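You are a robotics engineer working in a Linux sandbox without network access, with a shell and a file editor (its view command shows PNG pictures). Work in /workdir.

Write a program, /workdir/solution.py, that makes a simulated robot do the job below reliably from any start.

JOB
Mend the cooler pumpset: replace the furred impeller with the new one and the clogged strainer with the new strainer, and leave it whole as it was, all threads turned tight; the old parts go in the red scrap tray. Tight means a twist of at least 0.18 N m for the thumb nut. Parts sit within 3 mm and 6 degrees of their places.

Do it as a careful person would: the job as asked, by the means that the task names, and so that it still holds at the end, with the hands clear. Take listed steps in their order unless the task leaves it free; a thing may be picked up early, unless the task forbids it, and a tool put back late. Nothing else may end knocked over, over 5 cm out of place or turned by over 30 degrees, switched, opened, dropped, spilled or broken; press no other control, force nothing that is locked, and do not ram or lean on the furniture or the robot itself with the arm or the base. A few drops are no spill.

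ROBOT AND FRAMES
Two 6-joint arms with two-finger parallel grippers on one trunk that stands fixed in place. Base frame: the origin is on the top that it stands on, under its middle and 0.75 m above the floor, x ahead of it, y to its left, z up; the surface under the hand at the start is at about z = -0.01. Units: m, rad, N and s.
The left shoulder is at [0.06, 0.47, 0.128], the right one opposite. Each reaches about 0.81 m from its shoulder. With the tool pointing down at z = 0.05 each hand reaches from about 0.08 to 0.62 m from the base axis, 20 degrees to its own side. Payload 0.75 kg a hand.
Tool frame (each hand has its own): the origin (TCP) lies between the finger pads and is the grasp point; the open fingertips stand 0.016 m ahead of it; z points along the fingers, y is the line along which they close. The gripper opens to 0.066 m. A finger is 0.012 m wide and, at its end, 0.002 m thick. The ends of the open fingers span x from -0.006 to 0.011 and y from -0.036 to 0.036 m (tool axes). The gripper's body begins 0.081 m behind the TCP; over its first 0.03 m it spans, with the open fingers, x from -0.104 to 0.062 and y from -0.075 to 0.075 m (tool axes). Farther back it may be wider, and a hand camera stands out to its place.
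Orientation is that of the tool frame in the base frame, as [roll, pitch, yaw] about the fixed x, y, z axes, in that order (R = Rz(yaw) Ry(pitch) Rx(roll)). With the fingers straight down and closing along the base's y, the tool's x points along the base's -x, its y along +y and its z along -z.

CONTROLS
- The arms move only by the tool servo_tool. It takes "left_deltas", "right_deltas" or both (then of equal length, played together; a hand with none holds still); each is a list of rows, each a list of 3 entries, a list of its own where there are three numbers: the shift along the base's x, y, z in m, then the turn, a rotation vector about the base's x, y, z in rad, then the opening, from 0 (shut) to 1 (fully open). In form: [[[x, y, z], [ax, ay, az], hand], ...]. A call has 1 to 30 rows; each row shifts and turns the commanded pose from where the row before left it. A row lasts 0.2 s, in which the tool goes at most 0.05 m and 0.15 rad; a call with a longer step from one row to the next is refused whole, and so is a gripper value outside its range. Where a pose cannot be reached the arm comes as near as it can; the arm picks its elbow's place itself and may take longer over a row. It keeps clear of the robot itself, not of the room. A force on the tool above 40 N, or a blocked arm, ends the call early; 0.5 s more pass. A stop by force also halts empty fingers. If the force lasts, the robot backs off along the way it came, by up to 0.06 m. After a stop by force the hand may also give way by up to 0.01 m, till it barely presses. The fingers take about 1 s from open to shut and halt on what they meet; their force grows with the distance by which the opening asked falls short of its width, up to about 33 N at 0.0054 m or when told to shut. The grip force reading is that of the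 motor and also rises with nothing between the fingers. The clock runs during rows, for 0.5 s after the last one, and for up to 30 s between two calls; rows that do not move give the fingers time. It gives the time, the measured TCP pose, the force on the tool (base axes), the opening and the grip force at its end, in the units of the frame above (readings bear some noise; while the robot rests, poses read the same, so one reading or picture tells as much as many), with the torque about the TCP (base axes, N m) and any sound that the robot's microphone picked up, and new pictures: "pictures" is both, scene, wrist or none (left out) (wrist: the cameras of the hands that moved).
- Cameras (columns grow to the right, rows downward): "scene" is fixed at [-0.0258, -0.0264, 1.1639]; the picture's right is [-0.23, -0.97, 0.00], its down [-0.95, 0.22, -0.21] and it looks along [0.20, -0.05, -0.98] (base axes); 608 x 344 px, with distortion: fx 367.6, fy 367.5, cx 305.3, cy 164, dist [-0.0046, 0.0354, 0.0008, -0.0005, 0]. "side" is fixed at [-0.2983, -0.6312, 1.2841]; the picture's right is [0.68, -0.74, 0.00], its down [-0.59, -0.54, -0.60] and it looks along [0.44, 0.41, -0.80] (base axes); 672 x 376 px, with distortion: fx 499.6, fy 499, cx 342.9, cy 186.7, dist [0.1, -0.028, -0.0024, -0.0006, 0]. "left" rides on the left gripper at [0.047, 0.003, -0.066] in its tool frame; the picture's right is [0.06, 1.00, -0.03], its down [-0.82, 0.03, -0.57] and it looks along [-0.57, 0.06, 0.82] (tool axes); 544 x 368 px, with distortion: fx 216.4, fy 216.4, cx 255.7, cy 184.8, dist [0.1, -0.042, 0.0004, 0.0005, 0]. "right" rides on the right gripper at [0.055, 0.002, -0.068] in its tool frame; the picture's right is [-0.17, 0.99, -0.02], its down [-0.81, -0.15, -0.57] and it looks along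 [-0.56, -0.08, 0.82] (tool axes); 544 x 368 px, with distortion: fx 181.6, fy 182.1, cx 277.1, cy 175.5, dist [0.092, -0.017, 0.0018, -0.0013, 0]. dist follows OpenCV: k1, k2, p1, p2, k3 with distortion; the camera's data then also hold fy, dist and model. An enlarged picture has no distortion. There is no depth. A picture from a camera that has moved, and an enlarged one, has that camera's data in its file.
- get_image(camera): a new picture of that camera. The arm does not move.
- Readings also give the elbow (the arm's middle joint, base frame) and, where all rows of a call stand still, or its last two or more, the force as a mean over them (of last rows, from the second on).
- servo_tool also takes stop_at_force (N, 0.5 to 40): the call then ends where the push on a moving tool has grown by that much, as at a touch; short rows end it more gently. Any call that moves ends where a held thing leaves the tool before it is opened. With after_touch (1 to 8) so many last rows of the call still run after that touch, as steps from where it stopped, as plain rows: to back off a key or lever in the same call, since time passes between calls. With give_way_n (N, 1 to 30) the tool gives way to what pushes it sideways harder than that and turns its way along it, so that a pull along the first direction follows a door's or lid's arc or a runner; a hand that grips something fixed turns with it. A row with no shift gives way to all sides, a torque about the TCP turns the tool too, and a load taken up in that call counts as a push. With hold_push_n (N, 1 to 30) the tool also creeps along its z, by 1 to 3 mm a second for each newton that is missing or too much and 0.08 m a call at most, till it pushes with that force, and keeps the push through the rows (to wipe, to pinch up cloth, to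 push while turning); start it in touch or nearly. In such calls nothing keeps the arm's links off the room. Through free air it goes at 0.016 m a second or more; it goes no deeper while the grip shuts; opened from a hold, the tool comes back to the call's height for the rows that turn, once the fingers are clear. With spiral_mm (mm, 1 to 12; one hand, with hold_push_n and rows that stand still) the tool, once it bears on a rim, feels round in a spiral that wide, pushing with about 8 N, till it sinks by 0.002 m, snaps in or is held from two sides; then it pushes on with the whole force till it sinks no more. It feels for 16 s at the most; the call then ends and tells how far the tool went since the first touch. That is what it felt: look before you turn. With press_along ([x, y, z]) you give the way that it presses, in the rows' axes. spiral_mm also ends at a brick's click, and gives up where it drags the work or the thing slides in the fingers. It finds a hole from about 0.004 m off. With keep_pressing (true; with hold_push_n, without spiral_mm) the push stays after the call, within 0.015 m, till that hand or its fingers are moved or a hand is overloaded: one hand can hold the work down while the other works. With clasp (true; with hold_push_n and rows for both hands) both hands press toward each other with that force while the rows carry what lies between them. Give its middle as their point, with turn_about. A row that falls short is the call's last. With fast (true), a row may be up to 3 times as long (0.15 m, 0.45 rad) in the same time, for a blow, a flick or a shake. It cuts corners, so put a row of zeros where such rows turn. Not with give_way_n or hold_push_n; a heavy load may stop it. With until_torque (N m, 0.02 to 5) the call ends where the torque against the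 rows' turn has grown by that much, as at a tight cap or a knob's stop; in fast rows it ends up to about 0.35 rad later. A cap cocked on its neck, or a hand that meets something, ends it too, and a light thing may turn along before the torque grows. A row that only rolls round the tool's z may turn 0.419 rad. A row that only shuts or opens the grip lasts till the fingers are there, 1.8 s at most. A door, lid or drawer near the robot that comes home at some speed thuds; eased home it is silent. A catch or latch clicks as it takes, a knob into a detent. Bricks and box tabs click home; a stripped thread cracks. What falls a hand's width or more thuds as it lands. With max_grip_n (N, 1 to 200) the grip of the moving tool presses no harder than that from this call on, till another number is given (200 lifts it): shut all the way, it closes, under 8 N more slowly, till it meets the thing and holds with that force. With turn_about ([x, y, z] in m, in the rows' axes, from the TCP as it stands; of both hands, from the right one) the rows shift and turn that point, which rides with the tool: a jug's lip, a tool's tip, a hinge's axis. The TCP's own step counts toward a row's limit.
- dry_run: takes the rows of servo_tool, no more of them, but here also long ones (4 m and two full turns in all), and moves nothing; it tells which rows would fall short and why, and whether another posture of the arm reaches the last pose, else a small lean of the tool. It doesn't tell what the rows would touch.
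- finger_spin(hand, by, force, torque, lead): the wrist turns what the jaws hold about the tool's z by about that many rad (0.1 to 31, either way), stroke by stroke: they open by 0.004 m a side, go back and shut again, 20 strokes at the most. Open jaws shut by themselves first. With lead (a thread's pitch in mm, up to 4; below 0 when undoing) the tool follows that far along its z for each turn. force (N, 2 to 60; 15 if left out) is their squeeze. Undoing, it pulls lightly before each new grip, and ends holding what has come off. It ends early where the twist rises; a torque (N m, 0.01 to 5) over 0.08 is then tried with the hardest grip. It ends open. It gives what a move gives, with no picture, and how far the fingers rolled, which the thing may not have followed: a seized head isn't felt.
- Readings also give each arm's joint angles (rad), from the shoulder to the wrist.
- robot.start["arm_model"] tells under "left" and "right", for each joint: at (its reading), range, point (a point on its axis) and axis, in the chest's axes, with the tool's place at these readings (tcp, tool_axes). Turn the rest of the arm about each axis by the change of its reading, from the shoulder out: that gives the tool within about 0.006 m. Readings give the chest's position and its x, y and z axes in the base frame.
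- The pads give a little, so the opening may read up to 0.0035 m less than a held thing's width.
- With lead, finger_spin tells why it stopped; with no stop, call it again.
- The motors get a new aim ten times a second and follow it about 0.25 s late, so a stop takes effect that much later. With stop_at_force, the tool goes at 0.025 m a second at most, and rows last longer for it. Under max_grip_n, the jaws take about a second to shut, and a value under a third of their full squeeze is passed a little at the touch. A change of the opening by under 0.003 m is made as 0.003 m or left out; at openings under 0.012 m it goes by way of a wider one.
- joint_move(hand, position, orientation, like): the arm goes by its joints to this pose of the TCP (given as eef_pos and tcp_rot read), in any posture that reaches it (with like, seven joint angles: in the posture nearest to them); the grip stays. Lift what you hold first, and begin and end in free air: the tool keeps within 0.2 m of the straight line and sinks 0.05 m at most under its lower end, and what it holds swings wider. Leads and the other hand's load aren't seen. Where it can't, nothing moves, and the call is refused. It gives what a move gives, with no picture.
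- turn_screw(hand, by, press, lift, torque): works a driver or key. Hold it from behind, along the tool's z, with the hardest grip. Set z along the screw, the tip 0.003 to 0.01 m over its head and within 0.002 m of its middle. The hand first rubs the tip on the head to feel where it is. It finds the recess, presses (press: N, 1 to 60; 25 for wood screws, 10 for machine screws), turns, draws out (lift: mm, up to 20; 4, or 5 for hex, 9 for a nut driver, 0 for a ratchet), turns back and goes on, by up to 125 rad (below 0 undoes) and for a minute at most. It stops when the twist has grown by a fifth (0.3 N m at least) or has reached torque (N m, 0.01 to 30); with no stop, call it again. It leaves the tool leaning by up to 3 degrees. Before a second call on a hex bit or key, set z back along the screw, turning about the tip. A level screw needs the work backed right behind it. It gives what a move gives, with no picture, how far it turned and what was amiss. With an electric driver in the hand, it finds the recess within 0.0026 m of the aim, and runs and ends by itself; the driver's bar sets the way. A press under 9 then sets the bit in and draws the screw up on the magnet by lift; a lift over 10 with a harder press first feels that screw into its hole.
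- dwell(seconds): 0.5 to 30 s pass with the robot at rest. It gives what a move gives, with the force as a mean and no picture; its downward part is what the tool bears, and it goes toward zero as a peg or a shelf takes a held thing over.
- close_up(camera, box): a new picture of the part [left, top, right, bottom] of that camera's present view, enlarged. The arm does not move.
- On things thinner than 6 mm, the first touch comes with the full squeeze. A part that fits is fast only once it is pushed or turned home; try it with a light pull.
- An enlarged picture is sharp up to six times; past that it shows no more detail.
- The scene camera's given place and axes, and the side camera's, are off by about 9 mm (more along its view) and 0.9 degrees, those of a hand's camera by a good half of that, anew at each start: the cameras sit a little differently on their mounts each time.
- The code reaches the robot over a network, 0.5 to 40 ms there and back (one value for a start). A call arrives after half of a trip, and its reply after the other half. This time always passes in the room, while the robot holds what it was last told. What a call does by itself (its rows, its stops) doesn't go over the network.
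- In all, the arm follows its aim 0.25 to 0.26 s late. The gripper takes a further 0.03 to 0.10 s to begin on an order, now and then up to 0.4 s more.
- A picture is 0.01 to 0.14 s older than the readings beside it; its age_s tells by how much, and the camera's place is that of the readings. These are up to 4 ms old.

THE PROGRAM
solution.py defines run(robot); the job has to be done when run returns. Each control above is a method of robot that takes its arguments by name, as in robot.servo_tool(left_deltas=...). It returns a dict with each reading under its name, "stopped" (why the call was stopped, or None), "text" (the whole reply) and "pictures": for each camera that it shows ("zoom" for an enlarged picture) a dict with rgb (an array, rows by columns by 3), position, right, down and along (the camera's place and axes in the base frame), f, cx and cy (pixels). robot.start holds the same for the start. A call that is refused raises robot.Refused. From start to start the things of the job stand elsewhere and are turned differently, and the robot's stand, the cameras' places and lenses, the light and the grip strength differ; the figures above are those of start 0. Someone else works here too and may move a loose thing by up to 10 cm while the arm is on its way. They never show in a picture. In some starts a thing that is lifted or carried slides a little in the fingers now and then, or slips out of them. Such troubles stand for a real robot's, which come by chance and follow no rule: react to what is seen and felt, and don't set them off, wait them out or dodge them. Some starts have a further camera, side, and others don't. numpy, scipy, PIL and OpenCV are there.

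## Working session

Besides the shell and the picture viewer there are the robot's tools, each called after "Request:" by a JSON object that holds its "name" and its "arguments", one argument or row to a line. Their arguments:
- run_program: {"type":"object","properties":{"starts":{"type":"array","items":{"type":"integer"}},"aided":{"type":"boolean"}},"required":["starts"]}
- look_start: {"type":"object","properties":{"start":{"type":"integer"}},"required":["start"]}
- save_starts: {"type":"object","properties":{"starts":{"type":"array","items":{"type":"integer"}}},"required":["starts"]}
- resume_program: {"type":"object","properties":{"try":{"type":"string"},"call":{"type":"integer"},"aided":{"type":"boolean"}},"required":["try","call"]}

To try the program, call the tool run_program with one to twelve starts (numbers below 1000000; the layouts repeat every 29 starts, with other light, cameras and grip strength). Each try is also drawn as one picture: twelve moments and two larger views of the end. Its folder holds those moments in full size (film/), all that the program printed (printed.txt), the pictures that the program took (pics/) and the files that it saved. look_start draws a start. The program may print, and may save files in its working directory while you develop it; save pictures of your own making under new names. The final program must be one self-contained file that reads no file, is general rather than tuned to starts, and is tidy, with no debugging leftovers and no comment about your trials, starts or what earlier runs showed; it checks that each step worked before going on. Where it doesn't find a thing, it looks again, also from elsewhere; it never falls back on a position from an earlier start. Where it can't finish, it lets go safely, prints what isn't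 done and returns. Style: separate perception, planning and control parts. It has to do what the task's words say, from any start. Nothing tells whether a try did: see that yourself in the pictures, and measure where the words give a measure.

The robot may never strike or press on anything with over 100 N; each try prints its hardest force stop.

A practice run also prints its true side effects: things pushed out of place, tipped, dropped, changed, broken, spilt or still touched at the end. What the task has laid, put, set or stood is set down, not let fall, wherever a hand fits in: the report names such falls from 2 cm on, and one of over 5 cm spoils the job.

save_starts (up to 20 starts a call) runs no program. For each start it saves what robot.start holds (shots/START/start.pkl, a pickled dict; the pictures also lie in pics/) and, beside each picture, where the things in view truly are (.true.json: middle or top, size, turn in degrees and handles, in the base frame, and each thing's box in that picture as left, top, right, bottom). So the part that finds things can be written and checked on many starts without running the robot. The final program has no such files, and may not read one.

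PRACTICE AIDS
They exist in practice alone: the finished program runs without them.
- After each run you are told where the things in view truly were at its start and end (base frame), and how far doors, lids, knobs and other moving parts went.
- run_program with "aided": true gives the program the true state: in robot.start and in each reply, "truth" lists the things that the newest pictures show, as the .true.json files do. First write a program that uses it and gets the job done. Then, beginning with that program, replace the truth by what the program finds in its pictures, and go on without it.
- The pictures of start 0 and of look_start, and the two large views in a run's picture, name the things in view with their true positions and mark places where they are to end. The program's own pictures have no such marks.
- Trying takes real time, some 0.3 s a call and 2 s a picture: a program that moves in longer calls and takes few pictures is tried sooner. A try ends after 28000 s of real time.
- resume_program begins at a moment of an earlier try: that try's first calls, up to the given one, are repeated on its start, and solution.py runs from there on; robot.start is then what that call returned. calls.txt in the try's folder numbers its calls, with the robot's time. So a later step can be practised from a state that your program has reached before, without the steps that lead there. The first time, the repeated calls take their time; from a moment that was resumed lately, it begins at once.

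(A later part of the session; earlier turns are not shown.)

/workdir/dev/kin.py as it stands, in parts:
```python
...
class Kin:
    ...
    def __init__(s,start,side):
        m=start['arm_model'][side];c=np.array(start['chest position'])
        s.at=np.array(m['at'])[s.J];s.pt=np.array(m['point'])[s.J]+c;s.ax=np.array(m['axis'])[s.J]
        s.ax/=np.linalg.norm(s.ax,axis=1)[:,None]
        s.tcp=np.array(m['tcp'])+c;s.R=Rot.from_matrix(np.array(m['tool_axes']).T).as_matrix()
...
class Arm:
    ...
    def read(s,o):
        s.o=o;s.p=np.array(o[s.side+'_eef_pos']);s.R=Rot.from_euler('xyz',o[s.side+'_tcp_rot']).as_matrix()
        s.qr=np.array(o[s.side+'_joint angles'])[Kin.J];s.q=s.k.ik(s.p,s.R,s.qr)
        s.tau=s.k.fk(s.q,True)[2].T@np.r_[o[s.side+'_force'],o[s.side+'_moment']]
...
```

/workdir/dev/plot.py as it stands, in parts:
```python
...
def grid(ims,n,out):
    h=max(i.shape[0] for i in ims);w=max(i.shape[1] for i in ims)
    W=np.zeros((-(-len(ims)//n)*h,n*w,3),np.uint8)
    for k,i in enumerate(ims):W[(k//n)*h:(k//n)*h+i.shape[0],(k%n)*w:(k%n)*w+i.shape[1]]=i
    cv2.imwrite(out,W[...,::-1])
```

Request:
{"name": "run_program", "arguments": {
  "starts": [1,6,9,3],
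  "aided": true
}}

```text
start 1: the program ran to its end; ended at 57 s after 52 calls; force stops 0; side effects: none; picture: runs/006_start1/film.png
truly, at the start (base frame, m): new impeller middle [0.251, -0.337, 0.008], turned 153.0 degrees; pump cover middle [0.338, -0.091, 0.126], turned -85.0 degrees; new strainer middle [0.457, -0.371, 0.01], turned 160.0 degrees; thumb nut middle [0.333, -0.043, 0.147], turned -85.0 degrees; thumb nut middle [0.342, -0.139, 0.149], turned -44.0 degrees; clogged strainer middle [0.338, -0.091, 0.137], turned -85.0 degrees; red scrap tray top [0.197, 0.176, -0.002], turned -86.0 degrees; peg block middle [0.303, -0.511, 0.015], turned -117.0 degrees
truly, at the end (base frame, m): new impeller middle [0.251, -0.337, 0.008], turned 153.0 degrees; pump cover middle [0.338, -0.091, 0.126], turned -85.0 degrees; new strainer middle [0.457, -0.371, 0.01], turned 160.0 degrees; thumb nut middle [0.333, -0.043, 0.147], turned -85.0 degrees; thumb nut middle [0.342, -0.139, 0.149], turned -44.0 degrees; clogged strainer middle [0.338, -0.091, 0.137], turned -85.0 degrees; red scrap tray top [0.197, 0.176, -0.002], turned -86.0 degrees; peg block middle [0.303, -0.511, 0.015], turned -117.0 degrees; red scrap tray middle [0.197, 0.176, 0.009], turned -86.0 degrees

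start 6: the program ran to its end; ended at 59 s after 52 calls; force stops 0; side effects: none; picture: runs/006_start6/film.png
truly, at the start (base frame, m): new impeller middle [0.236, -0.241, 0.014], turned 133.0 degrees; pump cover middle [0.275, -0.035, 0.147], turned -87.0 degrees; new strainer middle [0.352, -0.273, 0.016], turned -48.0 degrees; thumb nut middle [0.272, 0.02, 0.172], turned -87.0 degrees; thumb nut middle [0.279, -0.089, 0.172], turned -87.0 degrees; clogged strainer middle [0.275, -0.035, 0.16], turned -87.0 degrees; red scrap tray top [0.406, 0.256, 0.002], turned -109.0 degrees; cooler pumpset leaflet middle [0.585, -0.234, 0.129], turned -82.0 degrees; peg block middle [0.254, -0.371, 0.012], turned -52.0 degrees; red scrap tray middle [0.406, 0.256, 0.013], turned -109.0 degrees
truly, at the end (base frame, m): new impeller middle [0.236, -0.241, 0.014], turned 133.0 degrees; pump cover middle [0.275, -0.035, 0.147], turned -87.0 degrees; new strainer middle [0.352, -0.273, 0.016], turned -48.0 degrees; thumb nut middle [0.272, 0.02, 0.172], turned -87.0 degrees; thumb nut middle [0.279, -0.089, 0.172], turned -87.0 degrees; clogged strainer middle [0.275, -0.035, 0.16], turned -87.0 degrees; red scrap tray top [0.406, 0.256, 0.002], turned -109.0 degrees; peg block middle [0.254, -0.371, 0.012], turned -52.0 degrees; red scrap tray middle [0.406, 0.256, 0.013], turned -109.0 degrees; cooler pumpset leaflet middle [0.585, -0.234, 0.129], turned -82.0 degrees

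start 9: the program ran to its end; ended at 56 s after 52 calls; force stops 0; side effects: none; picture: runs/006_start9/film.png
truly, at the start (base frame, m): new impeller middle [0.291, -0.25, 0.008], turned 131.0 degrees; pump cover middle [0.349, -0.064, 0.135], turned -86.0 degrees; new strainer middle [0.38, -0.305, 0.01], turned -91.0 degrees; thumb nut middle [0.345, -0.012, 0.159], turned -155.0 degrees; thumb nut middle [0.354, -0.117, 0.159], turned -86.0 degrees; clogged strainer middle [0.349, -0.064, 0.148], turned -86.0 degrees; red scrap tray top [0.34, 0.244, -0.003], turned -119.0 degrees; red scrap tray middle [0.34, 0.244, 0.008], turned -119.0 degrees; peg block middle [0.379, -0.473, 0.015], turned -132.0 degrees; cooler pumpset leaflet middle [0.635, -0.214, 0.133], turned -82.0 degrees
truly, at the end (base frame, m): new impeller middle [0.291, -0.25, 0.008], turned 131.0 degrees; pump cover middle [0.349, -0.064, 0.135], turned -86.0 degrees; new strainer middle [0.38, -0.305, 0.01], turned -91.0 degrees; thumb nut middle [0.345, -0.012, 0.159], turned -155.0 degrees; thumb nut middle [0.354, -0.117, 0.159], turned -86.0 degrees; clogged strainer middle [0.349, -0.064, 0.148], turned -86.0 degrees; red scrap tray top [0.34, 0.244, -0.003], turned -119.0 degrees; peg block middle [0.379, -0.473, 0.015], turned -132.0 degrees; red scrap tray middle [0.34, 0.244, 0.008], turned -119.0 degrees; cooler pumpset leaflet middle [0.635, -0.214, 0.133], turned -82.0 degrees

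start 3: the program ran to its end; ended at 59 s after 52 calls; force stops 0; side effects: none; picture: runs/006_start3/film.png
truly, at the start (base frame, m): new impeller middle [0.085, -0.213, 0.006], turned 70.0 degrees; pump cover middle [0.227, -0.025, 0.128], turned -85.0 degrees; new strainer middle [0.287, -0.231, 0.008], turned -51.0 degrees; thumb nut middle [0.222, 0.025, 0.15], turned -85.0 degrees; thumb nut middle [0.231, -0.075, 0.15], turned -85.0 degrees; clogged strainer middle [0.227, -0.025, 0.14], turned -85.0 degrees; red scrap tray top [0.268, 0.305, -0.005], turned -43.0 degrees; cooler pumpset leaflet middle [0.556, -0.135, 0.118], turned -80.0 degrees; red scrap tray middle [0.268, 0.305, 0.007], turned -43.0 degrees; peg block middle [0.269, -0.414, 0.004], turned -62.0 degrees
truly, at the end (base frame, m): new impeller middle [0.085, -0.213, 0.006], turned 70.0 degrees; pump cover middle [0.227, -0.025, 0.128], turned -85.0 degrees; new strainer middle [0.287, -0.231, 0.008], turned -51.0 degrees; thumb nut middle [0.222, 0.025, 0.15], turned -85.0 degrees; thumb nut middle [0.231, -0.075, 0.15], turned -85.0 degrees; clogged strainer middle [0.227, -0.025, 0.14], turned -85.0 degrees; red scrap tray top [0.268, 0.305, -0.005], turned -43.0 degrees; peg block middle [0.269, -0.414, 0.004], turned -62.0 degrees; red scrap tray middle [0.268, 0.305, 0.007], turned -43.0 degrees
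```

```bash
cd /workdir/dev; python3 - <<'E'
import pickle,glob,cv2
from plot import *
S,L=pickle.load(open(glob.glob('../runs/006_start6/log.pkl')[0],'rb'))
print([(t,p['rgb'].shape[:2],p['f']) for t,o,p in L])
D={t:p for t,o,p in L}
grid([D[t]['rgb'] for t in ['f_right_1','f_right_tip','pump_y0','pump_o0.6','pump_oz0.6','str_b']],3,'../pics/m.png')
E
```

```text
[('f_right_0.3', (371, 544), 294.6), ('f_right_1', (371, 544), 294.6), ('f_right_full', (368, 544), 198.3), ('f_right_tip', (371, 544), 845.3), ('f_left_0.3', (371, 544), 277.0), ('f_left_1', (371, 544), 277.0), ('f_left_full', (368, 544), 185.6), ('f_left_tip', (371, 544), 872.8), ('all_scene', (344, 608), 289.1), ('pump_scene', (346, 608), 1410.0), ('str_scene', (346, 608), 1939.3), ('imp_scene', (346, 608), 2455.9), ('all_side', (376, 672), 509.6), ('pump_side', (378, 672), 2584.2), ('str_side', (378, 672), 3269.8), ('imp_side', (378, 672), 4059.0), ('pump_y-1.5', (371, 544), 356.9), ('pump_y0', (371, 544), 338.6), ('pump_y1.5', (371, 544), 355.0), ('pump_y3', (371, 544), 354.0), ('pump_o0.6', (371, 544), 359.8), ('pump_oz0.6', (371, 544), 562.7), ('pump_o1.2', (371, 544), 361.5), ('pump_oz1.2', (371, 544), 564.6), ('str_a', (371, 544), 403.0), ('str_b', (371, 544), 467.1), ('imp_a', (371, 544), 704.4), ('imp_b', (371, 544), 818.6)]
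```

View /workdir/pics/m.png

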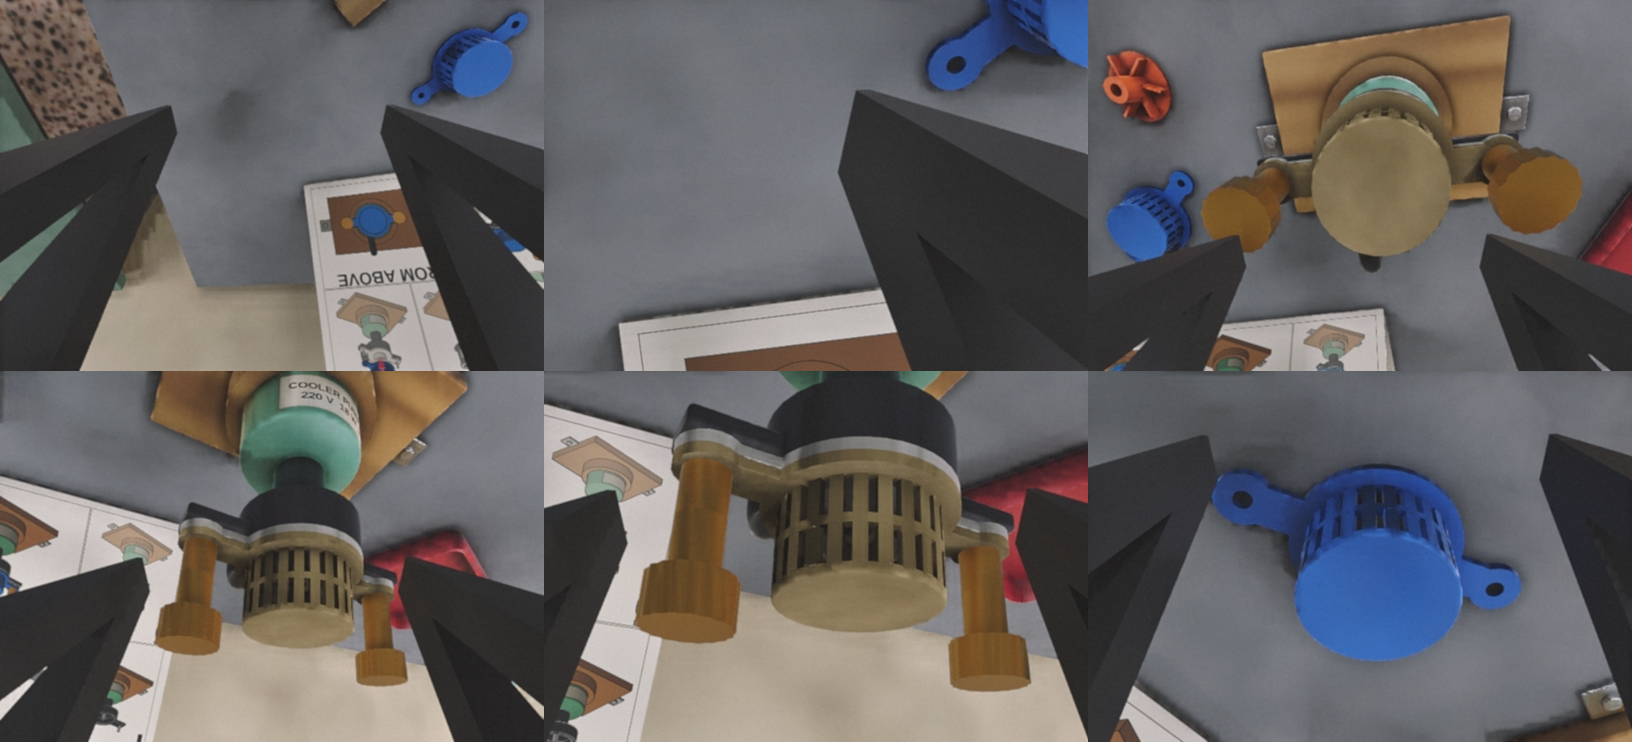

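```bash
mkdir -p /workdir/src; cd /workdir/src; cat > a_geometry.py <<'E'
import cv2
import numpy as np
from scipy.spatial.transform import Rotation

MM = 0.001
DEG = np.pi / 180


# ======================================================================================
# Geometry: poses are 4x4 matrices
# ======================================================================================

def rot(vector):
    return Rotation.from_rotvec(vector).as_matrix()


def rotvec(matrix):
    return Rotation.from_matrix(matrix).as_rotvec()


def pose(place=(0, 0, 0), axes=None):
    result = np.eye(4)
    result[:3, 3] = place
    if axes is not None:
        result[:3, :3] = axes
    return result


def spin(angle):
    return pose(axes=rot([0, 0, angle]))


def up(height):
    return pose([0, 0, height])


def inverse(frame):
    return pose(-frame[:3, :3].T @ frame[:3, 3], frame[:3, :3].T)


def apply(frame, points):
    return np.asarray(points, float) @ frame[:3, :3].T + frame[:3, 3]


def gap(start, end):
    """Shift and rotation vector, in the outer frame's axes, that lead from start to end."""
    return np.r_[end[:3, 3] - start[:3, 3], rotvec(end[:3, :3] @ start[:3, :3].T)]


def nudged(frame, step):
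    """The pose that lies one gap() further on."""
    return pose(frame[:3, 3] + step[:3], rot(step[3:6]) @ frame[:3, :3])


def offset(reference, frame):
    """Shift and rotation vector of a pose in the reference's own axes."""
    return gap(np.eye(4), inverse(reference) @ frame)


def yaw_of(frame):
    return np.arctan2(frame[1, 0], frame[0, 0])


def wrap(angle, period=2 * np.pi):
    return (angle + period / 2) % period - period / 2


def length(vector):
    return float(np.linalg.norm(vector))


DOWN = pose(axes=np.diag([-1.0, 1.0, -1.0]))


E
cat > b_shape.py <<'E'
# ======================================================================================
# Perception: shapes
# ======================================================================================

class Shape:
    """Upright cylinders and boxes (in mm) with sample points along their edges."""

    def __init__(self, scale=1.0):
        self.unit = scale * MM
        self.step = 1.6
        self.samples = np.zeros((0, 8))   # point, tangent, radius of an outline, side of the solid
        self.cylinders = []
        self.boxes = []

    def _add(self, points, tangents, radius=0.0, side=0.0):
        rows = np.zeros((len(points), 8))
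        rows[:, :3], rows[:, 3:6], rows[:, 6], rows[:, 7] = points, tangents, radius, side
        self.samples = np.vstack([self.samples, rows])

    def line(self, start, end, radius=0.0, side=0.0):
        start, end = np.array(start, float), np.array(end, float)
        count = max(1, int(length(end - start) / self.step + 0.37))
        share = (np.arange(count)[:, None] + 0.5) / count
        self._add(start + share * (end - start), (end - start) / length(end - start), radius, side)

    def ring(self, radius, z, y=0.0, side=0.0):
        count = max(16, int(2 * np.pi * radius / self.step))
        angle = (np.arange(count) + 0.5) * 2 * np.pi / count
        cos, sin, zero = np.cos(angle), np.sin(angle), np.zeros(count)
        self._add(np.c_[radius * cos, y + radius * sin, z + zero], np.c_[-sin, cos, zero], side=side)

    def cylinder(self, radius, low, high, y=0.0, edges="top foot wall"):
        self.cylinders.append((y, radius, low, high))
        if "top" in edges:
            self.ring(radius, high, y, side=-1)
        if "foot" in edges:
            self.ring(radius, low, y, side=1)
        if "wall" in edges:
            for sign in (-1, 1):
                self.line([0, y, low], [0, y, high], radius=sign * radius)

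    def box(self, half_x, half_y, low, high, edges="top foot"):
        self.boxes.append((np.array([-half_x, -half_y, low]), np.array([half_x, half_y, high])))
        corners = [(half_x, half_y), (-half_x, half_y), (-half_x, -half_y), (half_x, -half_y)]
        for name, z, side in (("top", high, -1), ("foot", low, 1)):
            if name in edges:
                for k in range(4):
                    self.line([*corners[k - 1], z], [*corners[k], z], side=side)

    def edges(self, eye):
        """Edge points (m), their tangents and whether an eye at that place sees them."""
        points, radius = self.samples[:, :3].copy(), self.samples[:, 6]
        toward = eye[:2] / self.unit - points[:, :2]
        distance = np.maximum(np.linalg.norm(toward, axis=1), 1e-6)
        angle = np.arctan2(toward[:, 1], toward[:, 0])
        angle += np.sign(radius) * np.arccos(np.minimum(np.abs(radius) / distance, 1))
        points[:, :2] += np.abs(radius)[:, None] * np.c_[np.cos(angle), np.sin(angle)]
        probes = points + 0.3 * self.samples[:, 7:8] * [0, 0, 1]
        points *= self.unit
        buried = self.blocks(probes * self.unit, probes * self.unit + 1e-6)
        seen = (distance > 1.05 * np.abs(radius)) & ~buried & ~self.blocks(points, eye)
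        return points, self.samples[:, 3:6], seen

    def blocks(self, points, eye, grow=-0.15):
        """Whether the solids, grown by so many mm, cut the lines from the points to the eye."""
        start = points / self.unit
        ray = eye / self.unit - start
        ray = np.where(np.abs(ray) < 1e-9, 1e-9, ray)
        hit = np.zeros(len(start), bool)
        for y, radius, low, high in self.cylinders:
            flat = start[:, :2] - [0, y]
            square = (ray[:, :2] ** 2).sum(1)
            middle = -(flat * ray[:, :2]).sum(1) / square
            half = np.sqrt(np.maximum(middle ** 2 - ((flat ** 2).sum(1) - (radius + grow) ** 2) / square, 0))
            ends = (np.array([[low - grow], [high + grow]]) - start[:, 2]) / ray[:, 2]
            enter = np.maximum(np.maximum(middle - half, ends.min(0)), 0)
            hit |= enter < np.minimum(np.minimum(middle + half, ends.max(0)), 1)
        for low, high in self.boxes:
            ends = np.array([(low - grow - start) / ray, (high + grow - start) / ray])
            hit |= np.maximum(ends.min(0).max(1), 0) < np.minimum(ends.max(0).min(1), 1)
        return hit


E
cat > d_view.py <<'E'
# ======================================================================================
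# Perception: pictures and the fitting of shapes to their edges
# ======================================================================================

def camera_pose(picture):
    axes = np.array([picture["right"], picture["down"], picture["along"]], float).T
    return pose(picture["position"], Rotation.from_matrix(axes).as_matrix())


def lens_matrix(picture):
    return np.array([[picture["f"], 0, picture["cx"] - PIXEL_SHIFT],
                     [0, picture.get("fy", picture["f"]), picture["cy"] - PIXEL_SHIFT], [0, 0, 1]])


PIXEL_SHIFT = 0.5


def sample(image, pixels):
    pixels = np.asarray(pixels, np.float32)
    flat = pixels.reshape(len(pixels), -1, 2)
    values = cv2.remap(image, flat, None, cv2.INTER_LINEAR, borderMode=cv2.BORDER_CONSTANT)
    return values.reshape(pixels.shape[:-1] + image.shape[2:])


class View:
    """An undistorted picture, its camera's pose and what is known to stand in the way."""

    def __init__(self, picture, camera=None):
        self.lens = lens_matrix(picture)
        self.rgb = np.ascontiguousarray(picture["rgb"], np.uint8)
        if picture.get("dist") is not None:
            self.rgb = cv2.undistort(self.rgb, self.lens, np.array(picture["dist"], float))
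        self.camera = camera_pose(picture) if camera is None else camera
        self.size = np.array(self.rgb.shape[1::-1])
        self.free = np.zeros(self.rgb.shape[:2], np.uint8)
        self.free[3:-3, 3:-3] = 255
        self.obstacles = []
        tone = np.log(cv2.GaussianBlur(self.rgb.astype(np.float32), (0, 0), 0.9) + 60)
        red, green, blue = cv2.split(tone)
        tone = cv2.merge([(red + green + blue) / 3, 1.5 * (red - green), 0.75 * (red + green) - 1.5 * blue])
        dx, dy = cv2.Sobel(tone, -1, 1, 0, scale=1 / 8), cv2.Sobel(tone, -1, 0, 1, scale=1 / 8)
        self.tensor = cv2.merge([(dx * dx - dy * dy).sum(2), 2 * (dx * dy).sum(2), (dx * dx + dy * dy).sum(2)])
        self.grain = max(float(np.sqrt(np.percentile(self.tensor[::3, ::3, 2], 30))), 0.0015)

    def project(self, points):
        local = apply(inverse(self.camera), points)
        return (local @ self.lens.T)[..., :2] / np.maximum(local[..., 2:], 1e-3)

    def rays(self, pixels):
        pixels = np.asarray(pixels, float)
        lifted = np.concatenate([pixels, np.ones_like(pixels[..., :1])], -1)
        return lifted @ np.linalg.inv(self.lens).T @ self.camera[:3, :3].T

    def on_level(self, pixels, z):
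        rays = self.rays(pixels)
        return self.camera[:3, 3] + rays * (z - self.camera[2, 3]) / rays[..., 2:]

    def shows(self, points):
        seen = sample(self.free, self.project(points)) > 250
        for shape, frame in self.obstacles:
            local = inverse(frame)
            seen &= ~shape.blocks(apply(local, points), apply(local, self.camera[:3, 3]), grow=0.8)
        return seen

    def outline(self, shape, frame):
        """Visible edge points in the shape's frame, with their pixels and normals."""
        points, tangents, seen = shape.edges(apply(inverse(frame), self.camera[:3, 3]))
        seen &= self.shows(apply(frame, points))
        pixels = self.project(apply(frame, points[seen]))
        along = self.project(apply(frame, points[seen] + 1e-4 * tangents[seen])) - pixels
        along /= np.maximum(np.linalg.norm(along, axis=1, keepdims=True), 1e-9)
        return points[seen], pixels, along[:, ::-1] * [1, -1], seen

    def contrast(self, tensor, normal_x, normal_y):
        """How much the colour changes across an edge with this normal, less than along it."""
        aligned = tensor[..., 0] * (normal_x ** 2 - normal_y ** 2) + tensor[..., 1] * 2 * normal_x * normal_y
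        return np.sqrt(np.maximum(2 * aligned - tensor[..., 2], 0))

    def belief(self, contrast):
        """Contrast as a trust, from 0 to 1, that it is an edge and not grain."""
        return contrast ** 2 / (contrast ** 2 + (2.5 * self.grain + 0.004) ** 2)

    def crossings(self, pixels, normals, reach):
        """Offsets and trust of the edges met along each normal within so many pixels."""
        steps = np.arange(-reach, reach + 0.1, 0.5)
        tensor = sample(self.tensor, pixels[:, None] + steps[:, None] * normals[:, None])
        profile = self.contrast(tensor, normals[:, :1], normals[:, 1:])
        profile = cv2.GaussianBlur(profile, (5, 1), 1.0)
        before, here, after = profile[:, :-2], profile[:, 1:-1], profile[:, 2:]
        peak = (here > before) & (here >= after)
        fine = 0.25 * (after - before) / np.maximum(2 * here - before - after, 1e-9)
        return steps[1:-1] + np.where(peak, fine, 0), np.where(peak, self.belief(here), 0)


class Fit:
    """A fitted pose, the share of its edges that the picture bears out, and their number."""

    def __init__(self, frame, support=0.0, count=0):
        self.frame, self.support, self.count = frame, support, count


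def pixel_slopes(view, frame, points, normals):
    """Motion of edge pixels along their normals for a shift and turn in the shape's axes."""
    relative = inverse(view.camera) @ frame
    local = apply(relative, points)
    scaled = normals * [view.lens[0, 0], view.lens[1, 1]] / local[:, 2:]
    by_shift = np.c_[scaled, -(scaled * local[:, :2]).sum(1) / local[:, 2]] @ relative[:3, :3]
    return np.c_[by_shift, np.cross(points, by_shift)]


def pull_of_edges(offsets, trust, moved, blur):
    """Where the nearby edges draw each sample, and how firmly."""
    miss = offsets - moved[:, None]
    weights = trust * np.exp(-0.5 * (miss / blur) ** 2)
    total = weights.sum(1)
    return (weights * miss).sum(1) / (total + 1e-9), total / (total + 0.25)


def refine(view, shape, frame, blur=4.0, prior=None, spread=(0.02,) * 3 + (0.1,) * 3):
    """Draw a pose onto the edges; spread says how far it is likely to lie from the prior."""
    prior = frame if prior is None else prior
    stiffness = np.diag(1 / np.square(spread))
    while True:
        points, pixels, normals, _ = view.outline(shape, frame)
        if len(points) < 12:
            return Fit(frame)
        offsets, trust = view.crossings(pixels, normals, np.ceil(2.5 * blur + 2))
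        for _ in range(6):
            moved = ((view.project(apply(frame, points)) - pixels) * normals).sum(1)
            miss, weight = pull_of_edges(offsets, trust, moved, blur)
            slopes = pixel_slopes(view, frame, points, normals)
            weighted = slopes.T * weight / (2 * blur) ** 2
            step = np.linalg.solve(weighted @ slopes + stiffness, weighted @ miss - stiffness @ offset(prior, frame))
            frame = frame @ nudged(np.eye(4), step)
        if blur <= 0.8:
            break
        blur = max(0.8, blur * 0.6)
    moved = ((view.project(apply(frame, points)) - pixels) * normals).sum(1)
    support = (trust * np.exp(-0.5 * ((offsets - moved[:, None]) / 1.0) ** 2)).max(1)
    return Fit(frame, float(support.mean()), len(points))


def slide(view, shape, frame, reach, count=3):
    """The best places, with scores, for a shape that is slid by up to reach (m) across the view."""
    depth = apply(inverse(view.camera), frame[:3, 3])[2]
    _, pixels, normals, _ = view.outline(shape, frame)
    if len(pixels) < 12:
        return []
    if not hasattr(view, "layers"):
        view.layers = []
        for angle in np.arange(12) * np.pi / 12:
            layer = view.belief(view.contrast(view.tensor, np.cos(angle), np.sin(angle)))
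            layer = cv2.GaussianBlur(cv2.dilate(layer.astype(np.float32), np.ones((3, 3))), (0, 0), 1.5)
            view.layers.append((layer - 0.5 * cv2.GaussianBlur(layer, (0, 0), 8))[::2, ::2])
    span = int(np.clip(reach * view.lens[0, 0] / depth / 2, 2, 150))
    layers = [np.pad(layer, span + 1) for layer in view.layers]
    votes = np.zeros((2 * span + 1,) * 2, np.float32)
    bins = np.round(np.arctan2(normals[:, 1], normals[:, 0]) * 12 / np.pi).astype(int) % 12
    for (column, row), k in zip(np.round(pixels / 2).astype(int) + 1, bins):
        votes += layers[k][row:row + 2 * span + 1, column:column + 2 * span + 1]
    rows, columns = np.nonzero(votes == cv2.dilate(votes, np.ones((5, 5))))
    found = []
    for k in np.argsort(-votes[rows, columns])[:count]:
        pixel = view.project(frame[:3, 3]) + 2 * (np.array([columns[k], rows[k]]) - span)
        place = view.camera[:3, 3] + depth * view.rays(pixel)
        found.append((votes[rows[k], columns[k]] / (len(pixels) + 20), pose(place, frame[:3, :3])))
    return found


def search(view, shape, guesses, reach, spread, keep=8):
    """The best fit of a shape from several guessed poses, each slid across the view."""
    found = [hit for guess in guesses for hit in slide(view, shape, guess, reach)]
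    found.sort(key=lambda hit: -hit[0])
    fits = [refine(view, shape, frame, 4.0, spread=spread) for _, frame in found[:keep]]
    return max(fits, key=lambda fit: fit.support * fit.count / (fit.count + 20), default=Fit(guesses[0]))


E
cat > ../dev/dims.py <<'E'
D=dict(stud=50,flange=30.3,ear=10.2,arm=7.5,plate=3.6,cage=24,str_h=33.8,sleeve=7,sleeve_h=33,head=12.2,nut_h=46.4,
 cov=3.6,case=30.3,case_h=20,lug=9,lug_y=60,lug_h=6,neck=13,motor=34,motor_z=-55,collar=45,collar_z=-98,bx=55,by=80,board_z=-113,table=-128,hole=3.4,
 disc=21.6,disc_h=2.4,hub=7.5,bore=3.7,imp_h=30,vane_h=12,vane_r=23,vane_t=1.0)
def strainer(d,sh,z=0,holes=True):
    sh.cylinder(d['flange'],z,z+d['plate']);sh.cylinder(d['cage'],z+d['plate'],z+d['str_h'],edges='top wall')
    sh.box(d['arm'],50,z,z+d['plate'])
    for y in(-50,50):
        sh.cylinder(d['ear'],z,z+d['plate'],y)
        if holes: sh.ring(d['hole'],z+d['plate'],y)
    return sh
def nut(d,sh,z=0,y=0):
    sh.cylinder(d['sleeve'],z,z+d['sleeve_h'],y,'foot wall');sh.cylinder(d['head'],z+d['sleeve_h'],z+d['nut_h'],y)
    return sh
def body(d,sh):
    sh.cylinder(d['case'],-d['case_h'],0);sh.box(d['lug'],d['lug_y'],-d['lug_h'],0)
    sh.step=3
    sh.cylinder(d['neck'],d['motor_z'],-d['case_h'],edges='wall');sh.cylinder(d['motor'],d['collar_z'],d['motor_z']-5,edges='foot wall')
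    sh.cylinder(d['motor']-3,d['collar_z'],d['motor_z'],edges='')
    sh.cylinder(d['collar'],d['board_z'],d['collar_z']);sh.box(d['bx'],d['by'],d['table'],d['board_z'])
    sh.step=1.6
    return sh
def pump(d,sh):
    body(d,sh);strainer(d,sh,d['cov'],False)
    sh.cylinder(d['flange'],0,d['cov'],edges='');sh.box(d['arm'],50,0,d['cov'],'foot')
    for y,k in((-50,'n0'),(50,'n1')):
        sh.cylinder(d['ear'],0,d['cov'],y,'foot');nut(d,sh,d['cov']+d['plate']+d.get(k,0),y)
    return sh
def impeller(d,sh):
    sh.step=1.0
    sh.cylinder(d['disc'],0,d['disc_h'],edges='top foot');sh.cylinder(d['hub'],d['disc_h'],d['vane_h'],edges='');sh.cylinder(d['hub'],d['vane_h'],d['imp_h'],edges='top wall');sh.ring(d['bore'],d['imp_h'])
    return sh
E
cat > ../dev/lib.py <<'E'
import glob,pickle,sys,os
for f in sorted(glob.glob('/workdir/src/[a-z]_*.py')): exec(compile(open(f).read(),f,'exec'))
from plot import grid,panel
np.set_printoptions(precision=2,suppress=True,linewidth=200)
def draw(view,items,text='',z=1,crop=None):
    im=cv2.resize(view.rgb,None,fx=z,fy=z,interpolation=cv2.INTER_CUBIC);allp=[]
    for k,(sh,T) in enumerate(items):
        px=view.outline(sh,T)[1];allp.append(px)
        for p in px:
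            x,y=np.round((p+.5)*z-.5).astype(int);im[y:y+1+(z>1.5),x:x+1+(z>1.5)]=[(0,255,0),(255,0,255),(0,255,255)][k%3]
    if crop:
        P=np.vstack(allp);c=((P.min(0)+P.max(0))/2*z).astype(int) if len(P) else np.array(im.shape[1::-1])//2
        x=max(0,min(c[0]-crop[0]//2,im.shape[1]-crop[0]));y=max(0,min(c[1]-crop[1]//2,im.shape[0]-crop[1]));im=im[y:y+crop[1],x:x+crop[0]].copy()
    cv2.putText(im,text,(3,14),0,.45,(255,255,0));return im
def fmt(g): return np.r_[g[:3]*1e3,g[3:]/DEG]
def bundle(obs,D,free,blurs=(4,3,2,2,1.5,1,1,.8,.8),sig=3.):
    """obs: dicts view,model,T,key(start) ; D holds dims plus (key,name) per-start entries"""
    D0=dict(D)
    def mk(o,D):
        d={k:v for k,v in D.items() if isinstance(k,str)};d.update({k[1]:v for k,v in D.items() if not isinstance(k,str) and k[0]==o['key']})
        return o['model'](d,Shape(o['scale']))
    for blur in blurs:
      for rep in range(2):
        n=len(free);H=np.eye(n)/sig**2;g=np.array([D0[k]-D[k] for k in free])/sig**2;back=[]
        for o in obs:
            v,T=o['view'],o['T'];sh=mk(o,D);P,px,nr,seen=v.outline(sh,T)
            off,tr=v.crossings(px,nr,np.ceil(2.5*blur+2));miss,w=pull_of_edges(off,tr,np.zeros(len(P)),blur)
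            o['sup']=(tr*np.exp(-.5*off**2)).max(1).mean();w=w/blur**2
            A=pixel_slopes(v,T,P,nr);B=np.zeros((len(P),n));eye=apply(inverse(T),v.camera[:3,3])
            for i,k in enumerate(free):
                if not isinstance(k,str) and k[0]!=o['key']:continue
                d=dict(D);d[k]+=1e-3;s2=mk(o,d);s2.cylinders=[];s2.boxes=[];Q=s2.edges(eye)[0]
                if len(Q)==len(seen):B[:,i]=((Q[seen]-P)*A[:,:3]).sum(1)/1e-3
            K=np.diag(1/np.square(o.get('spread',[.02]*3+[.05]*3)));o.setdefault('prior',T)
            Ai=np.linalg.inv(A.T*w@A+K);AB=A.T*w@B;ga=A.T*w@miss-K@offset(o['prior'],T)
            H+=B.T*w@B-AB.T@Ai@AB;g+=B.T*w@miss-AB.T@Ai@ga;back.append((Ai,AB,ga))
        x=np.linalg.solve(H,g)
        for k,dx in zip(free,x):D[k]+=dx
        for o,(Ai,AB,ga) in zip(obs,back):o['T']=o['T']@nudged(np.eye(4),Ai@(ga-AB@x))
    return dict(zip(free,np.sqrt(np.diag(np.linalg.inv(H)))))
E
cd ../dev; cat > cal1.py <<'E'
from lib import *
import dims,time
D=dict(dims.D);obs=[]
for s in (1,6,9,3):
    S,L=pickle.load(open(f'../runs/006_start{s}/log.pkl','rb'))
    T={t['name']:t for t in S['truth'] if 'centre' in t};sc=T['pump cover']['size'][0]/.1204
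    nuts=sorted([t for t in S['truth'] if t['name']=='thumb nut'],key=lambda t:t['centre'][1])
    D[(s,'n0')]=D[(s,'n1')]=0.
    for tag,o,p in L:
        k=tag.split('_')[0]
        if k not in('pump','str','imp'):continue
        t=T[dict(pump='pump cover',str='new strainer',imp='new impeller')[k]];model=dict(pump=dims.pump,str=dims.strainer,imp=dims.impeller)[k]
        T0=pose([*t['centre'][:2],t['foot_top_z'][0]])@spin((t['yaw']+90)*DEG)
        v=View(p);ray=T0[:3,3]-v.camera[:3,3];fixed=tag.endswith(('scene','side'))
        t0=time.time()
        sp=[.02]*3+[.02]*3 if fixed else [.02]*3+[.06]*3
        f=search(v,model(D,Shape(sc)),[pose(ray/length(ray)*d)@T0 for d in([0] if fixed else np.arange(-.02,.021,.005))],.05,sp)
        obs.append(dict(view=v,model=model,T=f.frame,key=s,scale=sc,tag=tag,T0=T0,spread=sp,sup=f.support,o=o))
print([(o['key'],o['tag'],round(o['sup'],2)) for o in obs][:20])
pickle.dump((D,obs),open('cal1.pkl','wb'))
grid([draw(o['view'],[(o['model'](D,Shape(o['scale'])),o['T'])],o['tag']+' %.2f'%o['sup'],crop=(544,346)) for o in obs if o['key']==6 and o['tag'] in('pump_scene','pump_side','pump_y0','pump_o0.6','pump_oz0.6','str_b','imp_b','pump_y1.5','imp_a')],3,'../pics/m.png')
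E
time python3 cal1.py
```

```text
[(1, 'pump_scene', 0.54), (1, 'str_scene', 0.57), (1, 'imp_scene', 0.84), (1, 'pump_side', 0.51), (1, 'str_side', 0.58), (1, 'imp_side', 0.58), (1, 'pump_y-1.5', 0.53), (1, 'pump_y0', 0.5), (1, 'pump_y1.5', 0.51), (1, 'pump_y3', 0.45), (1, 'pump_o0.6', 0.48), (1, 'pump_oz0.6', 0.45), (1, 'pump_o1.2', 0.53), (1, 'pump_oz1.2', 0.51), (1, 'str_a', 0.57), (1, 'str_b', 0.59), (1, 'imp_a', 0.72), (1, 'imp_b', 0.58), (6, 'pump_scene', 0.54), (6, 'str_scene', 0.6)]
real	0m31.537s
user	0m29.852s
sys	0m1.743s
```

View /workdir/pics/m.png

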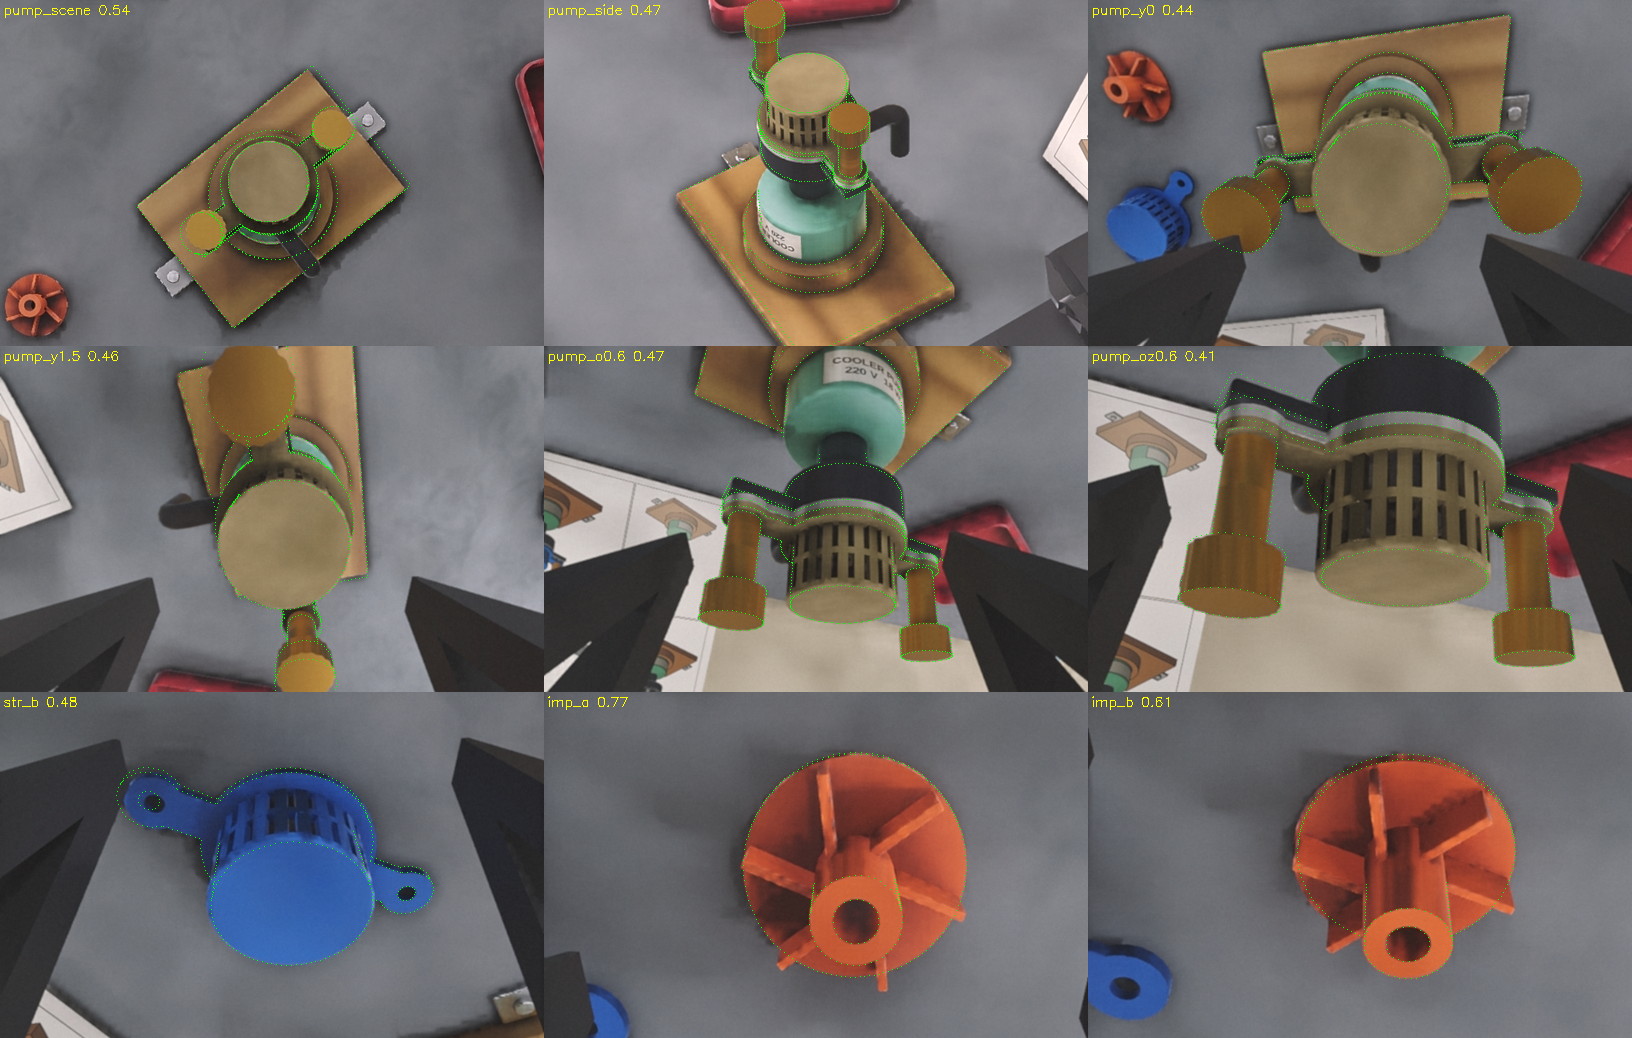

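```bash
cd /workdir/dev; cat > cal2.py <<'E'
from lib import *
import dims
D,obs=pickle.load(open('cal1.pkl','rb'))
obs=[o for o in obs if not o['tag'].startswith('imp')]
free=[k for k in D if k not in('stud','disc','disc_h','hub','bore','imp_h','vane_h','vane_r','vane_t')]
sd=bundle(obs,D,free,blurs=(4,3,2,1.5,1,.8))
print({k:(round(float(D[k]),2),round(float(sd[k]),2)) for k in free})
for o in obs:
    if o['key'] in(6,1):print(o['key'],o['tag'],round(o['sup'],2),fmt(gap(o['T0'],o['T'])))
pickle.dump((D,obs),open('cal2.pkl','wb'))
def mk(o):
    d=dict(D);d['n0']=D[(o['key'],'n0')];d['n1']=D[(o['key'],'n1')];return o['model'](d,Shape(o['scale']))
grid([draw(o['view'],[(mk(o),o['T'])],o['tag']+' %.2f'%o['sup'],z=1.7,crop=(860,520)) for o in obs if o['key']==1 and o['tag'] in('pump_y0','pump_o0.6','pump_oz0.6','str_b')],2,'../pics/m.png')
E
time python3 cal2.py
```

```text
{'flange': (31.66, 0.01), 'ear': (10.04, 0.01), 'arm': (7.69, 0.01), 'plate': (3.39, 0.02), 'cage': (25.89, 0.01), 'str_h': (32.86, 0.02), 'sleeve': (7.02, 0.01), 'sleeve_h': (32.91, 0.03), 'head': (12.21, 0.01), 'nut_h': (46.16, 0.03), 'cov': (4.31, 0.02), 'case': (31.51, 0.01), 'case_h': (20.93, 0.03), 'lug': (8.13, 0.02), 'lug_y': (58.56, 0.03), 'lug_h': (7.54, 0.03), 'neck': (13.63, 0.05), 'motor': (35.05, 0.02), 'motor_z': (-55.0, 3.0), 'collar': (45.18, 0.02), 'collar_z': (-95.33, 0.07), 'bx': (57.97, 0.02), 'by': (81.97, 0.03), 'board_z': (-115.44, 0.08), 'table': (-125.46, 0.11), 'hole': (3.17, 0.02), (1, 'n0'): (1.96, 0.04), (1, 'n1'): (-0.03, 0.05), (6, 'n0'): (0.05, 0.04), (6, 'n1'): (0.04, 0.04), (9, 'n0'): (-0.01, 0.04), (9, 'n1'): (0.73, 0.04), (3, 'n0'): (0.03, 0.04), (3, 'n1'): (0.08, 0.05)}
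1 pump_scene 0.76 [ -4.46   3.07 -20.86   0.15   0.31   0.92]
1 str_scene 0.85 [ -2.64   5.57 -17.95   0.09   0.26   0.98]
1 pump_side 0.74 [-12.31  18.14  -2.21   0.3    0.18   0.55]
1 str_side 0.78 [-11.03  20.27  -3.04   0.15   0.05   0.73]
1 pump_y-1.5 0.8 [-0.9  -1.56  0.58 -0.99 -0.13  2.81]
1 pump_y0 0.78 [ 1.5  -3.8   0.5  -0.93 -0.8   2.85]
1 pump_y1.5 0.76 [ 3.66 -2.01  0.66 -0.25 -0.86  2.66]
1 pump_y3 0.72 [ 1.95  0.43  0.65 -0.22 -0.15  2.78]
1 pump_o0.6 0.79 [ 2.67  2.43  3.16 -1.54 -1.92  2.45]
1 pump_oz0.6 0.77 [ 2.43  2.25  3.26 -1.59 -1.99  2.32]
1 pump_o1.2 0.75 [-1.34  1.21 -0.96 -1.03 -2.04  3.08]
1 pump_oz1.2 0.73 [-1.37  0.96 -0.83 -1.08 -2.07  2.99]
1 str_a 0.8 [ 1.94 -2.27 -0.56 -0.52 -0.58  3.62]
1 str_b 0.83 [-1.87 -1.25 -1.36 -0.65 -0.26  3.71]
6 pump_scene 0.78 [21.07  7.67  2.5   0.24 -0.78  0.06]
6 str_scene 0.9 [21.26  8.59  8.    0.46 -0.62  0.11]
6 pump_side 0.69 [ 7.43 -0.85  0.7  -0.04 -0.14  0.25]
6 str_side 0.47 [ 7.28 -1.22  1.61  0.56 -0.79  0.55]
6 pump_y-1.5 0.77 [-0.39  9.64  0.82  2.33  0.27  2.76]
6 pump_y0 0.77 [-3.71 11.11  0.64  1.8   0.39  2.73]
6 pump_y1.5 0.75 [-5.36  8.03  0.54  1.64 -0.14  2.75]
6 pump_y3 0.68 [-2.24  6.11  0.19  2.14 -0.36  2.76]
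6 pump_o0.6 0.74 [-10.47  10.27   0.34   0.34   0.4    2.76]
6 pump_oz0.6 0.73 [-10.51  10.16   0.38   0.35   0.26   2.72]
6 pump_o1.2 0.73 [-5.43  6.63  5.73  1.09 -1.33  1.7 ]
6 pump_oz1.2 0.7 [-5.43  6.52  5.83  1.12 -1.43  1.66]
6 str_a 0.8 [-2.61  6.08  0.52  1.73 -1.23  2.34]
6 str_b 0.73 [-3.78  6.46  1.8   2.6  -2.39  2.43]
real	0m34.542s
user	0m58.275s
sys	0m0.577s
```

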